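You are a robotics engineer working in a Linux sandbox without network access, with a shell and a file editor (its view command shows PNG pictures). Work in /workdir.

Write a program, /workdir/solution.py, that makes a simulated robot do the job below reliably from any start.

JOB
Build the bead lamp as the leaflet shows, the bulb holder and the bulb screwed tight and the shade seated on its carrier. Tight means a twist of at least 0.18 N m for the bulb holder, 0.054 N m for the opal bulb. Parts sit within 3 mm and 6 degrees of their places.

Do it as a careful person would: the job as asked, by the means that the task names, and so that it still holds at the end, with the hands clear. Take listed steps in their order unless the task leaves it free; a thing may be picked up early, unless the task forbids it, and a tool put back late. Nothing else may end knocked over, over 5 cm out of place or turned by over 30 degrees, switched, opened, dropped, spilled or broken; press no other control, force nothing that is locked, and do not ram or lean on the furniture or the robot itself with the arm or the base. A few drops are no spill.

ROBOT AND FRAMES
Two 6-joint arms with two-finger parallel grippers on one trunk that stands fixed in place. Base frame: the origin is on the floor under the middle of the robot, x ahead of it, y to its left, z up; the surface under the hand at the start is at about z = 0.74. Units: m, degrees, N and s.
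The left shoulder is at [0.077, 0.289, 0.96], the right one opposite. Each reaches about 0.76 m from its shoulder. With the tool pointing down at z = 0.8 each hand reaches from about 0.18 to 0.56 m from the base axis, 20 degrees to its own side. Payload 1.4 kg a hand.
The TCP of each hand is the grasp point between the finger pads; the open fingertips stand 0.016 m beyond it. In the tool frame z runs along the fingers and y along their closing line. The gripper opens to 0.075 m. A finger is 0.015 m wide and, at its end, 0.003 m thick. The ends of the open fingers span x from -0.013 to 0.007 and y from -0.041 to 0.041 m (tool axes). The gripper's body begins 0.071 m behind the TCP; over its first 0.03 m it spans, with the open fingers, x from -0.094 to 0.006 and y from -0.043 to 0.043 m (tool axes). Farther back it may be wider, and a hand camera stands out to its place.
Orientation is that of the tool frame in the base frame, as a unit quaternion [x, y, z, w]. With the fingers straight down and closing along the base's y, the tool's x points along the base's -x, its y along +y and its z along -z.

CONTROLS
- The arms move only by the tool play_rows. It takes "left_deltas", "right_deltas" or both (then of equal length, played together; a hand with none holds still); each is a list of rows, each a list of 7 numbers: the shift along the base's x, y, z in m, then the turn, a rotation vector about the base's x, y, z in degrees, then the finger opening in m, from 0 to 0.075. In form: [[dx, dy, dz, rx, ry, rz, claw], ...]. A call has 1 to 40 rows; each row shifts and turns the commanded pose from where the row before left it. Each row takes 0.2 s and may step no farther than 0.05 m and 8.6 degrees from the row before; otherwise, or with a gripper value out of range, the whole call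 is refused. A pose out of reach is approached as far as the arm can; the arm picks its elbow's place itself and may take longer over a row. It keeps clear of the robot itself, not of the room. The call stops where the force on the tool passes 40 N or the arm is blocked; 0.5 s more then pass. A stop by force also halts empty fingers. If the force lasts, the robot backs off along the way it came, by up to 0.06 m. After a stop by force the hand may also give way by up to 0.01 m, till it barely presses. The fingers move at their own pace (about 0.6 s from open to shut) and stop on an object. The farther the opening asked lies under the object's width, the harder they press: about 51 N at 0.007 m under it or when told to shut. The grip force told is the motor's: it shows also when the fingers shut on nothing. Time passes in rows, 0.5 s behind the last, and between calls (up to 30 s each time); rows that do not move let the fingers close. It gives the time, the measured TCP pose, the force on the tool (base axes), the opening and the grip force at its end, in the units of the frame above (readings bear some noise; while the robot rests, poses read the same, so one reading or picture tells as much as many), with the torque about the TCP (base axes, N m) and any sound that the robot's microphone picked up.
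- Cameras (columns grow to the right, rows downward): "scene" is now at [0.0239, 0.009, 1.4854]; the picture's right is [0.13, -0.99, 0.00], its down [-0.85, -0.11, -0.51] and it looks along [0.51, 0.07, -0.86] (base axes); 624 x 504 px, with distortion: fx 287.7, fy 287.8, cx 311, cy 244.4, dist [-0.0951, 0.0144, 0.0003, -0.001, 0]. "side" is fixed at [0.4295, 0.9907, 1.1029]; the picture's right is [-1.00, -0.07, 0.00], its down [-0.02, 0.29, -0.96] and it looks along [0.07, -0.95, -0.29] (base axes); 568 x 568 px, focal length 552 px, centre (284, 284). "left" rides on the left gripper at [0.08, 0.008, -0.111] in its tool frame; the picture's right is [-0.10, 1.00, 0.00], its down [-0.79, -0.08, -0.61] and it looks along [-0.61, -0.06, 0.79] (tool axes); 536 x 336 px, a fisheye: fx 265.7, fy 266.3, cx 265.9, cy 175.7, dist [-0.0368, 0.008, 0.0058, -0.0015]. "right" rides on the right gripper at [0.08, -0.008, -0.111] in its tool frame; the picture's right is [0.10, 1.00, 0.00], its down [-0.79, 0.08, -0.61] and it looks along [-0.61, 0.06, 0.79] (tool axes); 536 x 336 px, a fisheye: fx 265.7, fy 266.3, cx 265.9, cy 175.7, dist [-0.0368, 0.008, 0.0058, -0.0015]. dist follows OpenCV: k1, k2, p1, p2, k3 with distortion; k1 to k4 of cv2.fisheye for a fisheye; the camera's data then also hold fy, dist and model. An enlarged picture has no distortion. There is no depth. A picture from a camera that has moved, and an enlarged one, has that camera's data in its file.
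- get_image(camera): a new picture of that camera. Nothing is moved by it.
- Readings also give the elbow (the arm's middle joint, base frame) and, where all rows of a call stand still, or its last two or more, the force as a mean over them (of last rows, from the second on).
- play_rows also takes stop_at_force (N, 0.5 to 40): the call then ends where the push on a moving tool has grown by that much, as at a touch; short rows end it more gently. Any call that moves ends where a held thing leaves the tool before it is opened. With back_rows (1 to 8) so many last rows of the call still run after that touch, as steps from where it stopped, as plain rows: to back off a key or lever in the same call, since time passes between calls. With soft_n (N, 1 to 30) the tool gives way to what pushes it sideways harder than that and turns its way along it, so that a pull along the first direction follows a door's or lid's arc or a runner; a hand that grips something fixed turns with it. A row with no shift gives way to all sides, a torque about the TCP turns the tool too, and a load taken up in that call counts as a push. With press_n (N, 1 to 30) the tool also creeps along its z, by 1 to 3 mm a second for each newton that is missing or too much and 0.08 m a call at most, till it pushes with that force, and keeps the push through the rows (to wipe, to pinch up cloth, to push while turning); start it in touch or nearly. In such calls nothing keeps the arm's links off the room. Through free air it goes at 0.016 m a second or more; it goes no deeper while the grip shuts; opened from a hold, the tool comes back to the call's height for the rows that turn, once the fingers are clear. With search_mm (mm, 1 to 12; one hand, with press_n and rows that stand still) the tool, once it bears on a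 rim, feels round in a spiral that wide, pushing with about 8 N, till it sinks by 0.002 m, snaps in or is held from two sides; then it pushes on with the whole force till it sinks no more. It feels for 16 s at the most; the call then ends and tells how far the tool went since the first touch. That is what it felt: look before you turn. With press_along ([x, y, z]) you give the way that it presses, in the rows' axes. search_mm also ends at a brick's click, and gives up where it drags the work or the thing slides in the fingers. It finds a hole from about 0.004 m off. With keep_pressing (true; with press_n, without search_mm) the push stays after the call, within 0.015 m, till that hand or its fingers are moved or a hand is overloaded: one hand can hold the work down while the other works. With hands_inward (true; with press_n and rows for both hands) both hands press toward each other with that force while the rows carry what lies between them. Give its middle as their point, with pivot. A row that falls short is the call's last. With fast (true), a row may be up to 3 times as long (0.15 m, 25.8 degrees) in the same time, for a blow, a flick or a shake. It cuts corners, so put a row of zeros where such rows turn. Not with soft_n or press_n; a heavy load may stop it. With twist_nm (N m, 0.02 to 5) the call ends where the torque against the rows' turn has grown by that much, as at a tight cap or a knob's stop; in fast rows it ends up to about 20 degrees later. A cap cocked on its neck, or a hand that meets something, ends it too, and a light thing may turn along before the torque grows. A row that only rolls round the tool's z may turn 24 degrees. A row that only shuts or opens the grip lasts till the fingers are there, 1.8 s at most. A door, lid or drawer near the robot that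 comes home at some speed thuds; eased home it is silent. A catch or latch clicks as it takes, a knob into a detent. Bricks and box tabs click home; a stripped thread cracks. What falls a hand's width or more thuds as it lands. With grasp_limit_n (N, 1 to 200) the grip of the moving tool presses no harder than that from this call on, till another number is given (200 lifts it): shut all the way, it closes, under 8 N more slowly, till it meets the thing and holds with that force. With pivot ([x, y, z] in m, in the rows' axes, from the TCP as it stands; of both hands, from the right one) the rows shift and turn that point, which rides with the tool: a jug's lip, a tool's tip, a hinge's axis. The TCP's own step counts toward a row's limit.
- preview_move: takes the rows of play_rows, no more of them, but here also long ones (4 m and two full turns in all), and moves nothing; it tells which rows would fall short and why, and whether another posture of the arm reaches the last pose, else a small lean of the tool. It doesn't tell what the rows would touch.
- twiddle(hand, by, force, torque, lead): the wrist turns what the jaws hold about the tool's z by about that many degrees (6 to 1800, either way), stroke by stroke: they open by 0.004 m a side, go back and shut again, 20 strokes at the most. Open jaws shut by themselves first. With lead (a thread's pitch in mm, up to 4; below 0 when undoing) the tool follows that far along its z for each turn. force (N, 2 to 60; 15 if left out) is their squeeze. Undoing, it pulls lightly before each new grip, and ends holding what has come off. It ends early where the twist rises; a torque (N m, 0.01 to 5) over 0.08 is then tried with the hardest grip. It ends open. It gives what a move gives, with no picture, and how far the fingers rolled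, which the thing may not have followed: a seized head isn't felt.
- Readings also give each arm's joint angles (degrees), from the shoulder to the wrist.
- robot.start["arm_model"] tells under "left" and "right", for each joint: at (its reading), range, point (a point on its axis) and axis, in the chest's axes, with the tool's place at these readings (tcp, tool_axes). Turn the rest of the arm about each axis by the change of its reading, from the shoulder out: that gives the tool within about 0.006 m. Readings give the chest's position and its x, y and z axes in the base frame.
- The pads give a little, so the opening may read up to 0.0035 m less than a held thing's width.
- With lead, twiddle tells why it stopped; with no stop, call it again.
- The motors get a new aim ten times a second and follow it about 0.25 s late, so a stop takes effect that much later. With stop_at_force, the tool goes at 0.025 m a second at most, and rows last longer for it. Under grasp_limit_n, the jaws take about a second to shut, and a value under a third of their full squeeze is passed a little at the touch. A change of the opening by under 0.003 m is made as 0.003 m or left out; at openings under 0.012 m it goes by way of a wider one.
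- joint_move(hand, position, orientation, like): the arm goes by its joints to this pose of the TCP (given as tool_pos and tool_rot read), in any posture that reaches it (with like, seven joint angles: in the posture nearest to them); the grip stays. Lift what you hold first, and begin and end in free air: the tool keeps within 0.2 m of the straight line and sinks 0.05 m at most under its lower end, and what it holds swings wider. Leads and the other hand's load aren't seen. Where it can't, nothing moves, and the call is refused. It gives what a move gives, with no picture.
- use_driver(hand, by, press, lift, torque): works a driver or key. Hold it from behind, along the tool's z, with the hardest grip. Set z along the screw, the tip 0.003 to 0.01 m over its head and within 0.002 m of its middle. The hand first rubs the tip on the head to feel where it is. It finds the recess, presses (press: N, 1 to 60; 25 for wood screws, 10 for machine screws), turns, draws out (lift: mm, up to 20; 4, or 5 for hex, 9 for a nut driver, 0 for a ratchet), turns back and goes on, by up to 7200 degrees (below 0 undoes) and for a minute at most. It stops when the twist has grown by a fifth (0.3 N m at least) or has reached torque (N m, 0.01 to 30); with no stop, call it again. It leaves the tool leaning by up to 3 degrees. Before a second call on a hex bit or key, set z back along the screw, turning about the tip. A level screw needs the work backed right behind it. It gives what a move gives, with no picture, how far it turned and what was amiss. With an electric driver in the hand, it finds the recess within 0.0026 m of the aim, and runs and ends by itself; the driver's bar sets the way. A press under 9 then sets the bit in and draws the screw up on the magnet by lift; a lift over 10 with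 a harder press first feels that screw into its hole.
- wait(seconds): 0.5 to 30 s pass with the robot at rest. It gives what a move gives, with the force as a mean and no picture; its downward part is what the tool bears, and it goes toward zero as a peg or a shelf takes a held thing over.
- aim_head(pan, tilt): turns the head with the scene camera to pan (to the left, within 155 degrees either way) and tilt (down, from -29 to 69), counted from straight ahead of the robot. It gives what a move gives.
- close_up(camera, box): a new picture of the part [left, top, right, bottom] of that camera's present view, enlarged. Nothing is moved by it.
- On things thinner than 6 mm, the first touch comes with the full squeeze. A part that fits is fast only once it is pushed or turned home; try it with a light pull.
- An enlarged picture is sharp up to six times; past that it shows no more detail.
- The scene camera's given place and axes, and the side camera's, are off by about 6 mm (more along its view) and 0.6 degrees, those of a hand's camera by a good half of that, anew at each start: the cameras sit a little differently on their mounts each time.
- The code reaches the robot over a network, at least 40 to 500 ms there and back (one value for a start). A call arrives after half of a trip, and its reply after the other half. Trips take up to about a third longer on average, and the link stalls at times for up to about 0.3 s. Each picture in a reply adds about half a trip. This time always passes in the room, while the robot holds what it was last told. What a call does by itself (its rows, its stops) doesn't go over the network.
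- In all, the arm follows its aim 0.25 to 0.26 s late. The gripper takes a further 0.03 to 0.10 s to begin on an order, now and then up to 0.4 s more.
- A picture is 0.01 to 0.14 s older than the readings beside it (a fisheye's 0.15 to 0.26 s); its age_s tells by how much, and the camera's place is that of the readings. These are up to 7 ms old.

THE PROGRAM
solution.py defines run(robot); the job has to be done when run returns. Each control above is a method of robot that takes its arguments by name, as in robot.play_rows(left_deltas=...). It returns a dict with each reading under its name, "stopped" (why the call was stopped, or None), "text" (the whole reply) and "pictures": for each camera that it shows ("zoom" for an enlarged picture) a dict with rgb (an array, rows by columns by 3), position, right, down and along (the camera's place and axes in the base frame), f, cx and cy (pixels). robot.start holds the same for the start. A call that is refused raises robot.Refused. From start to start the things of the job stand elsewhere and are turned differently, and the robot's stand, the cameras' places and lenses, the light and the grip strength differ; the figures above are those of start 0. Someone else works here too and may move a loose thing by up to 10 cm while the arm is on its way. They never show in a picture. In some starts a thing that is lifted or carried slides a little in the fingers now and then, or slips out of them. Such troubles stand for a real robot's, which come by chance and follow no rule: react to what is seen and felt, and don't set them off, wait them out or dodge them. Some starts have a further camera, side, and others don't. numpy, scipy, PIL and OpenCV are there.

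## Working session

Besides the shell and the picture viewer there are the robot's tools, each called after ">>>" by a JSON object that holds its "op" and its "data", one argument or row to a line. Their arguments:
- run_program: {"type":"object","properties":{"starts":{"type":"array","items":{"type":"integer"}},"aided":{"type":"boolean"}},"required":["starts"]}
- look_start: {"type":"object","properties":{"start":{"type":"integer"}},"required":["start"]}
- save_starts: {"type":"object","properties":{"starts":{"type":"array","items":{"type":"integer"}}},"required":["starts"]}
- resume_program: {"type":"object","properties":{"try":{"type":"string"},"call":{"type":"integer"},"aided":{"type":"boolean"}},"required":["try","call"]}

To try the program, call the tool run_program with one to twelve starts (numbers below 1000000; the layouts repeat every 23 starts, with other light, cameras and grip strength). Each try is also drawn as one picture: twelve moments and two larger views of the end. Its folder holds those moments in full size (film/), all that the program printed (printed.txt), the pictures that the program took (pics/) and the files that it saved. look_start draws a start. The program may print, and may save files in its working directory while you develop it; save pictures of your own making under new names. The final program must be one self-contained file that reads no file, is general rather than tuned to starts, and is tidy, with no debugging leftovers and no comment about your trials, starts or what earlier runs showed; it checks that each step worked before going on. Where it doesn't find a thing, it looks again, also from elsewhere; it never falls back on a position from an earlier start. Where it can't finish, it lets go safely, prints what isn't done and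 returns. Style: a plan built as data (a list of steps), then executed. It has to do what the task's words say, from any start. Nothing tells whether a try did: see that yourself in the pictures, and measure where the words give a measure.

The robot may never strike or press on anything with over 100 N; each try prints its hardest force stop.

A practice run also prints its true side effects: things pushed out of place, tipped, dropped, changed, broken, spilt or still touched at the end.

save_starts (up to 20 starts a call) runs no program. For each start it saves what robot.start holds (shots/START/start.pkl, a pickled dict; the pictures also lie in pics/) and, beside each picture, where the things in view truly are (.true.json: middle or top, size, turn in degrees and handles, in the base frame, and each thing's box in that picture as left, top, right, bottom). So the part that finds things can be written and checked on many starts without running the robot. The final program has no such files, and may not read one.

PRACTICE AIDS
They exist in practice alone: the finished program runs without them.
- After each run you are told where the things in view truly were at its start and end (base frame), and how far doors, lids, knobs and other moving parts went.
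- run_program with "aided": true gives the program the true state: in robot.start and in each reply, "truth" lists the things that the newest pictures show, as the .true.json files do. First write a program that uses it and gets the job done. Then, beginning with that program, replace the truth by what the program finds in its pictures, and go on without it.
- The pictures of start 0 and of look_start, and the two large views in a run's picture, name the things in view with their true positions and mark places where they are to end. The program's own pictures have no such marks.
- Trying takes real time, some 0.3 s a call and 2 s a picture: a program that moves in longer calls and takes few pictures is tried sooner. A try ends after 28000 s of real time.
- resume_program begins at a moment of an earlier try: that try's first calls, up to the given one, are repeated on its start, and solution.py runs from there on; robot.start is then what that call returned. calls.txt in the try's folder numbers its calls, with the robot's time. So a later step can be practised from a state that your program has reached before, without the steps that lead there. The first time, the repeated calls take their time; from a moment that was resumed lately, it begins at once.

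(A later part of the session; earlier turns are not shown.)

View /workdir/runs/048_start253/film.png

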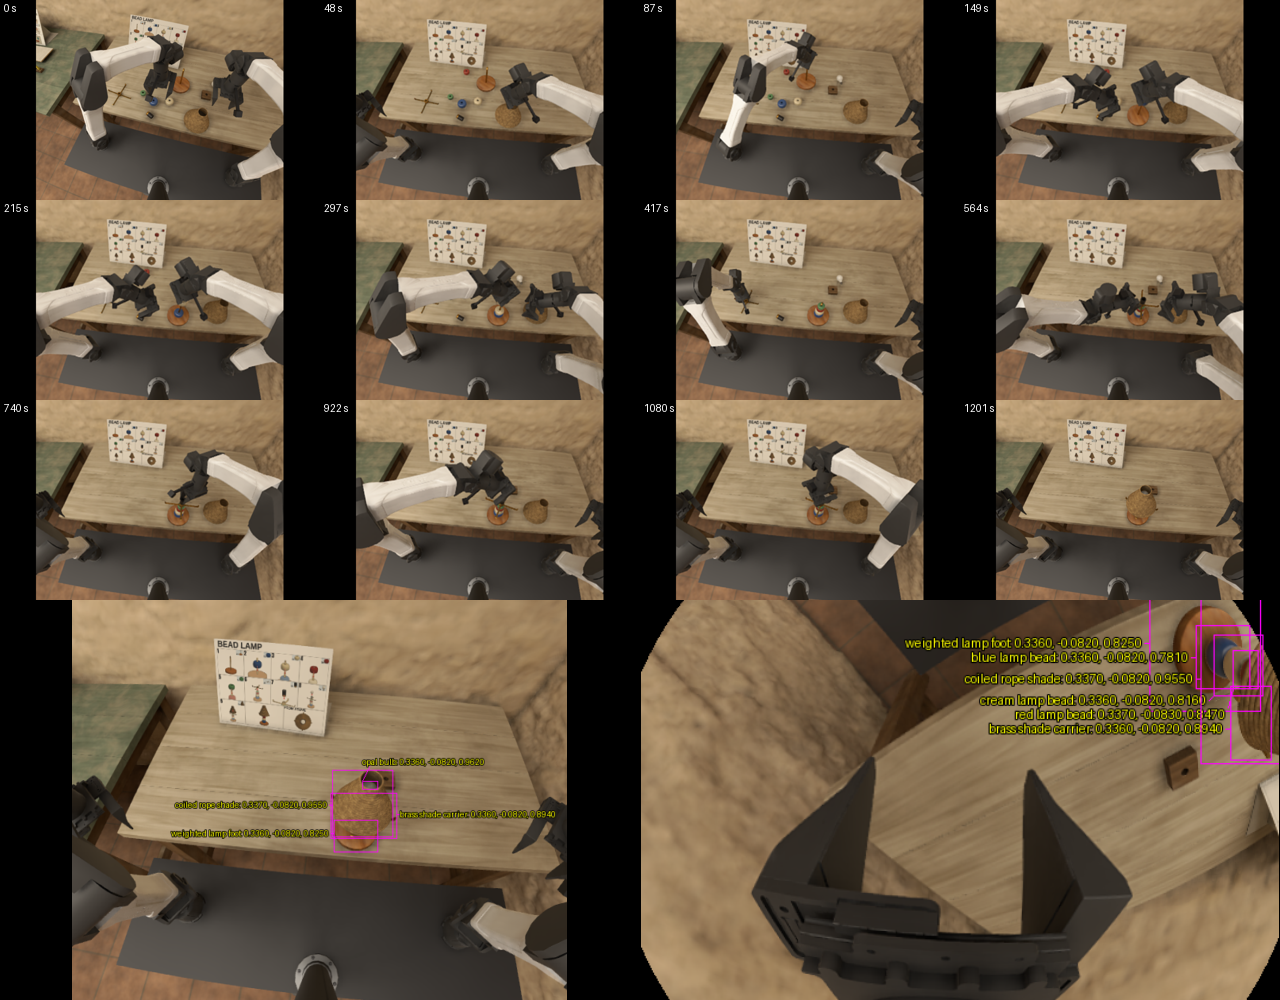

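```bash
cd /workdir && md5sum solution.py && grep -nE "open\(|imread|imwrite|pickle|truth|np\.load|np\.save|import " solution.py; echo ---; grep -niE "trial|earlier run|debug|start [0-9]|TODO" solution.py; echo ---; sed -n 1,40p solution.py; echo ...; tail -90 solution.py; echo ---; for s in 247 253 255; do echo == $s; cat runs/048_start$s/printed.txt; done
```

```text
c35a3bba77aaca7a8c5bd7750f5ec5e7  solution.py
1:import copy
2:import itertools
3:import math
4:from functools import cache, cached_property
5:import numpy as np
6:import cv2
7:from scipy import ndimage
8:from scipy.linalg import block_diag
9:from scipy.spatial import ConvexHull
10:from scipy.spatial.transform import Rotation
---
553:    scores, trial = -inertia * np.linalg.norm(rotvec(poses[:, :3, :3] @ thing.T[:3, :3].T), axis=1), copy.copy(thing)
558:        for i, trial.T in enumerate(poses):
559:            P, uv, normal, colour = outline(view, trial, others, max(4.0, 0.003 * gain))
---
import copy
import itertools
import math
from functools import cache, cached_property
import numpy as np
import cv2
from scipy import ndimage
from scipy.linalg import block_diag
from scipy.spatial import ConvexHull
from scipy.spatial.transform import Rotation

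X, Y, UP = np.eye(3)
TABLE = 0.74


def unit(v):
    v = np.asarray(v, float)
    return v / np.maximum(np.linalg.norm(v, axis=-1, keepdims=True), 1e-12)


def rot(v):
    """Rotation matrices of rotation vectors (radians)."""
    v = np.asarray(v, float)
    return Rotation.from_rotvec(v.reshape(-1, 3)).as_matrix().reshape(v.shape + (3,))


def about(axis, angles):
    return rot(np.multiply.outer(angles, axis))


def rotvec(R):
    return Rotation.from_matrix(R.reshape(-1, 3, 3)).as_rotvec().reshape(R.shape[:-1])


def pose(R=np.eye(3), p=np.zeros(3)):
    T = np.zeros(np.broadcast_shapes(np.shape(R)[:-2], np.shape(p)[:-1]) + (4, 4))
    T[..., :3, :3], T[..., :3, 3], T[..., 3, 3] = R, p, 1
    return T


...
            rake(room, thing, locate(room, "shade"))
    return locate(room, name)


def askew(room, arm):
    """Poses of the held part on the table at whatever tilt leaves the hand upright or leaning a little."""
    thing, poses = arm.held, leaning(np.arange(-45, 46, 15)) @ arm.grip
    poses = np.array([grounded(thing, shifted(T, -apply(T, thing.middle))) for T in poses])
    return [shifted(poses, spot) for spot in free_spots(room, thing)]


def set_aside(room, arm):
    """Put the held part down: right below if there is room, and askew if it can't be set straight."""
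    thing = arm.held
    if room.lamp and np.linalg.norm(off_axis(room, thing)) < 0.04:
        rise = max(0.0, LEVELS[thing.name][0] + 0.03 - thing.level)
        arm.follow(arm.nearest(line(arm.T, shifted(arm.T, rise * UP), 8)[1:]), 0.3)
    room.park(room.other(arm))
    below = at_rest(thing)
    free = elbow_room(room, apply(below, thing.dots), around(room, thing)).min()
    for poses, most in (([below[None]] * int(free > 0.01), 15), (stops(room, thing), 15), (askew(room, arm), np.inf)):
        if poses:
            poses = np.vstack(poses)
            tilts = np.degrees(np.arccos(poses[:, 2, 2:3].clip(-1, 1))) - PATCHES[thing.name][3]
            P, cost = best_leaving(room, arm, poses, 0.2 * np.abs(tilts).min(1))
            if cost < most:
                return put_down(room, arm, P)
    raise Trouble("there is no place to put the %s down" % thing.name)


def free_hand(room, arm):
    """Put down what a hand holds, and open it."""
    if arm.held is not None:
        set_aside(room, arm)
    elif arm.claw < OPEN:
        arm.model.burden(False)
        arm.set_claw(min(OPEN, arm.opening + 0.025) if arm.claw == 0 else arm.claw)
        arm.back_off(0.03)
        arm.set_claw(OPEN)


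def recover(room):
    """Free the hands and take a fresh look at everything."""
    for arm in room.arms:
        free_hand(room, arm)
    survey(room)


def report(trouble):
    print("Trouble: %s." % trouble)


def perform(room, action, name):
    """Do one step of the plan, starting it afresh where it goes wrong. Gives whether it is done."""
    for attempt in range(TRIES):
        try:
            if room.head is None:
                begin(room)
            elif attempt:
                recover(room)
            action(room, within_reach(room, name))
            return True
        except Exception as trouble:
            report(trouble)
    return False


def withdraw(room):
    """Leave both hands empty and clear of the table."""
    for action, arm in itertools.product((free_hand, Room.park), room.arms):
        for _ in range(2):
            try:
                action(room, arm)
                break
            except Exception as trouble:
                report(trouble)


def execute(room, steps):
    for number, (_, action, name) in enumerate(steps):
        if not perform(room, action, name):
            print("Given up. Not done: %s." % ", ".join(step[0] for step in steps[number:]))
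            break
    else:
        print("The lamp is built.")
    withdraw(room)


def run(robot):
    execute(Room(robot), PLAN)
---
== 247
Trouble: the cream slipped out of the fingers.
Trouble: the cream slipped out of the fingers.
The lamp is built.
== 253
Trouble: the red is not where it was.
Trouble: the carrier slipped out of the fingers.
The lamp is built.
== 255
Trouble: the lamp is not where it was.
The lamp is built.
```

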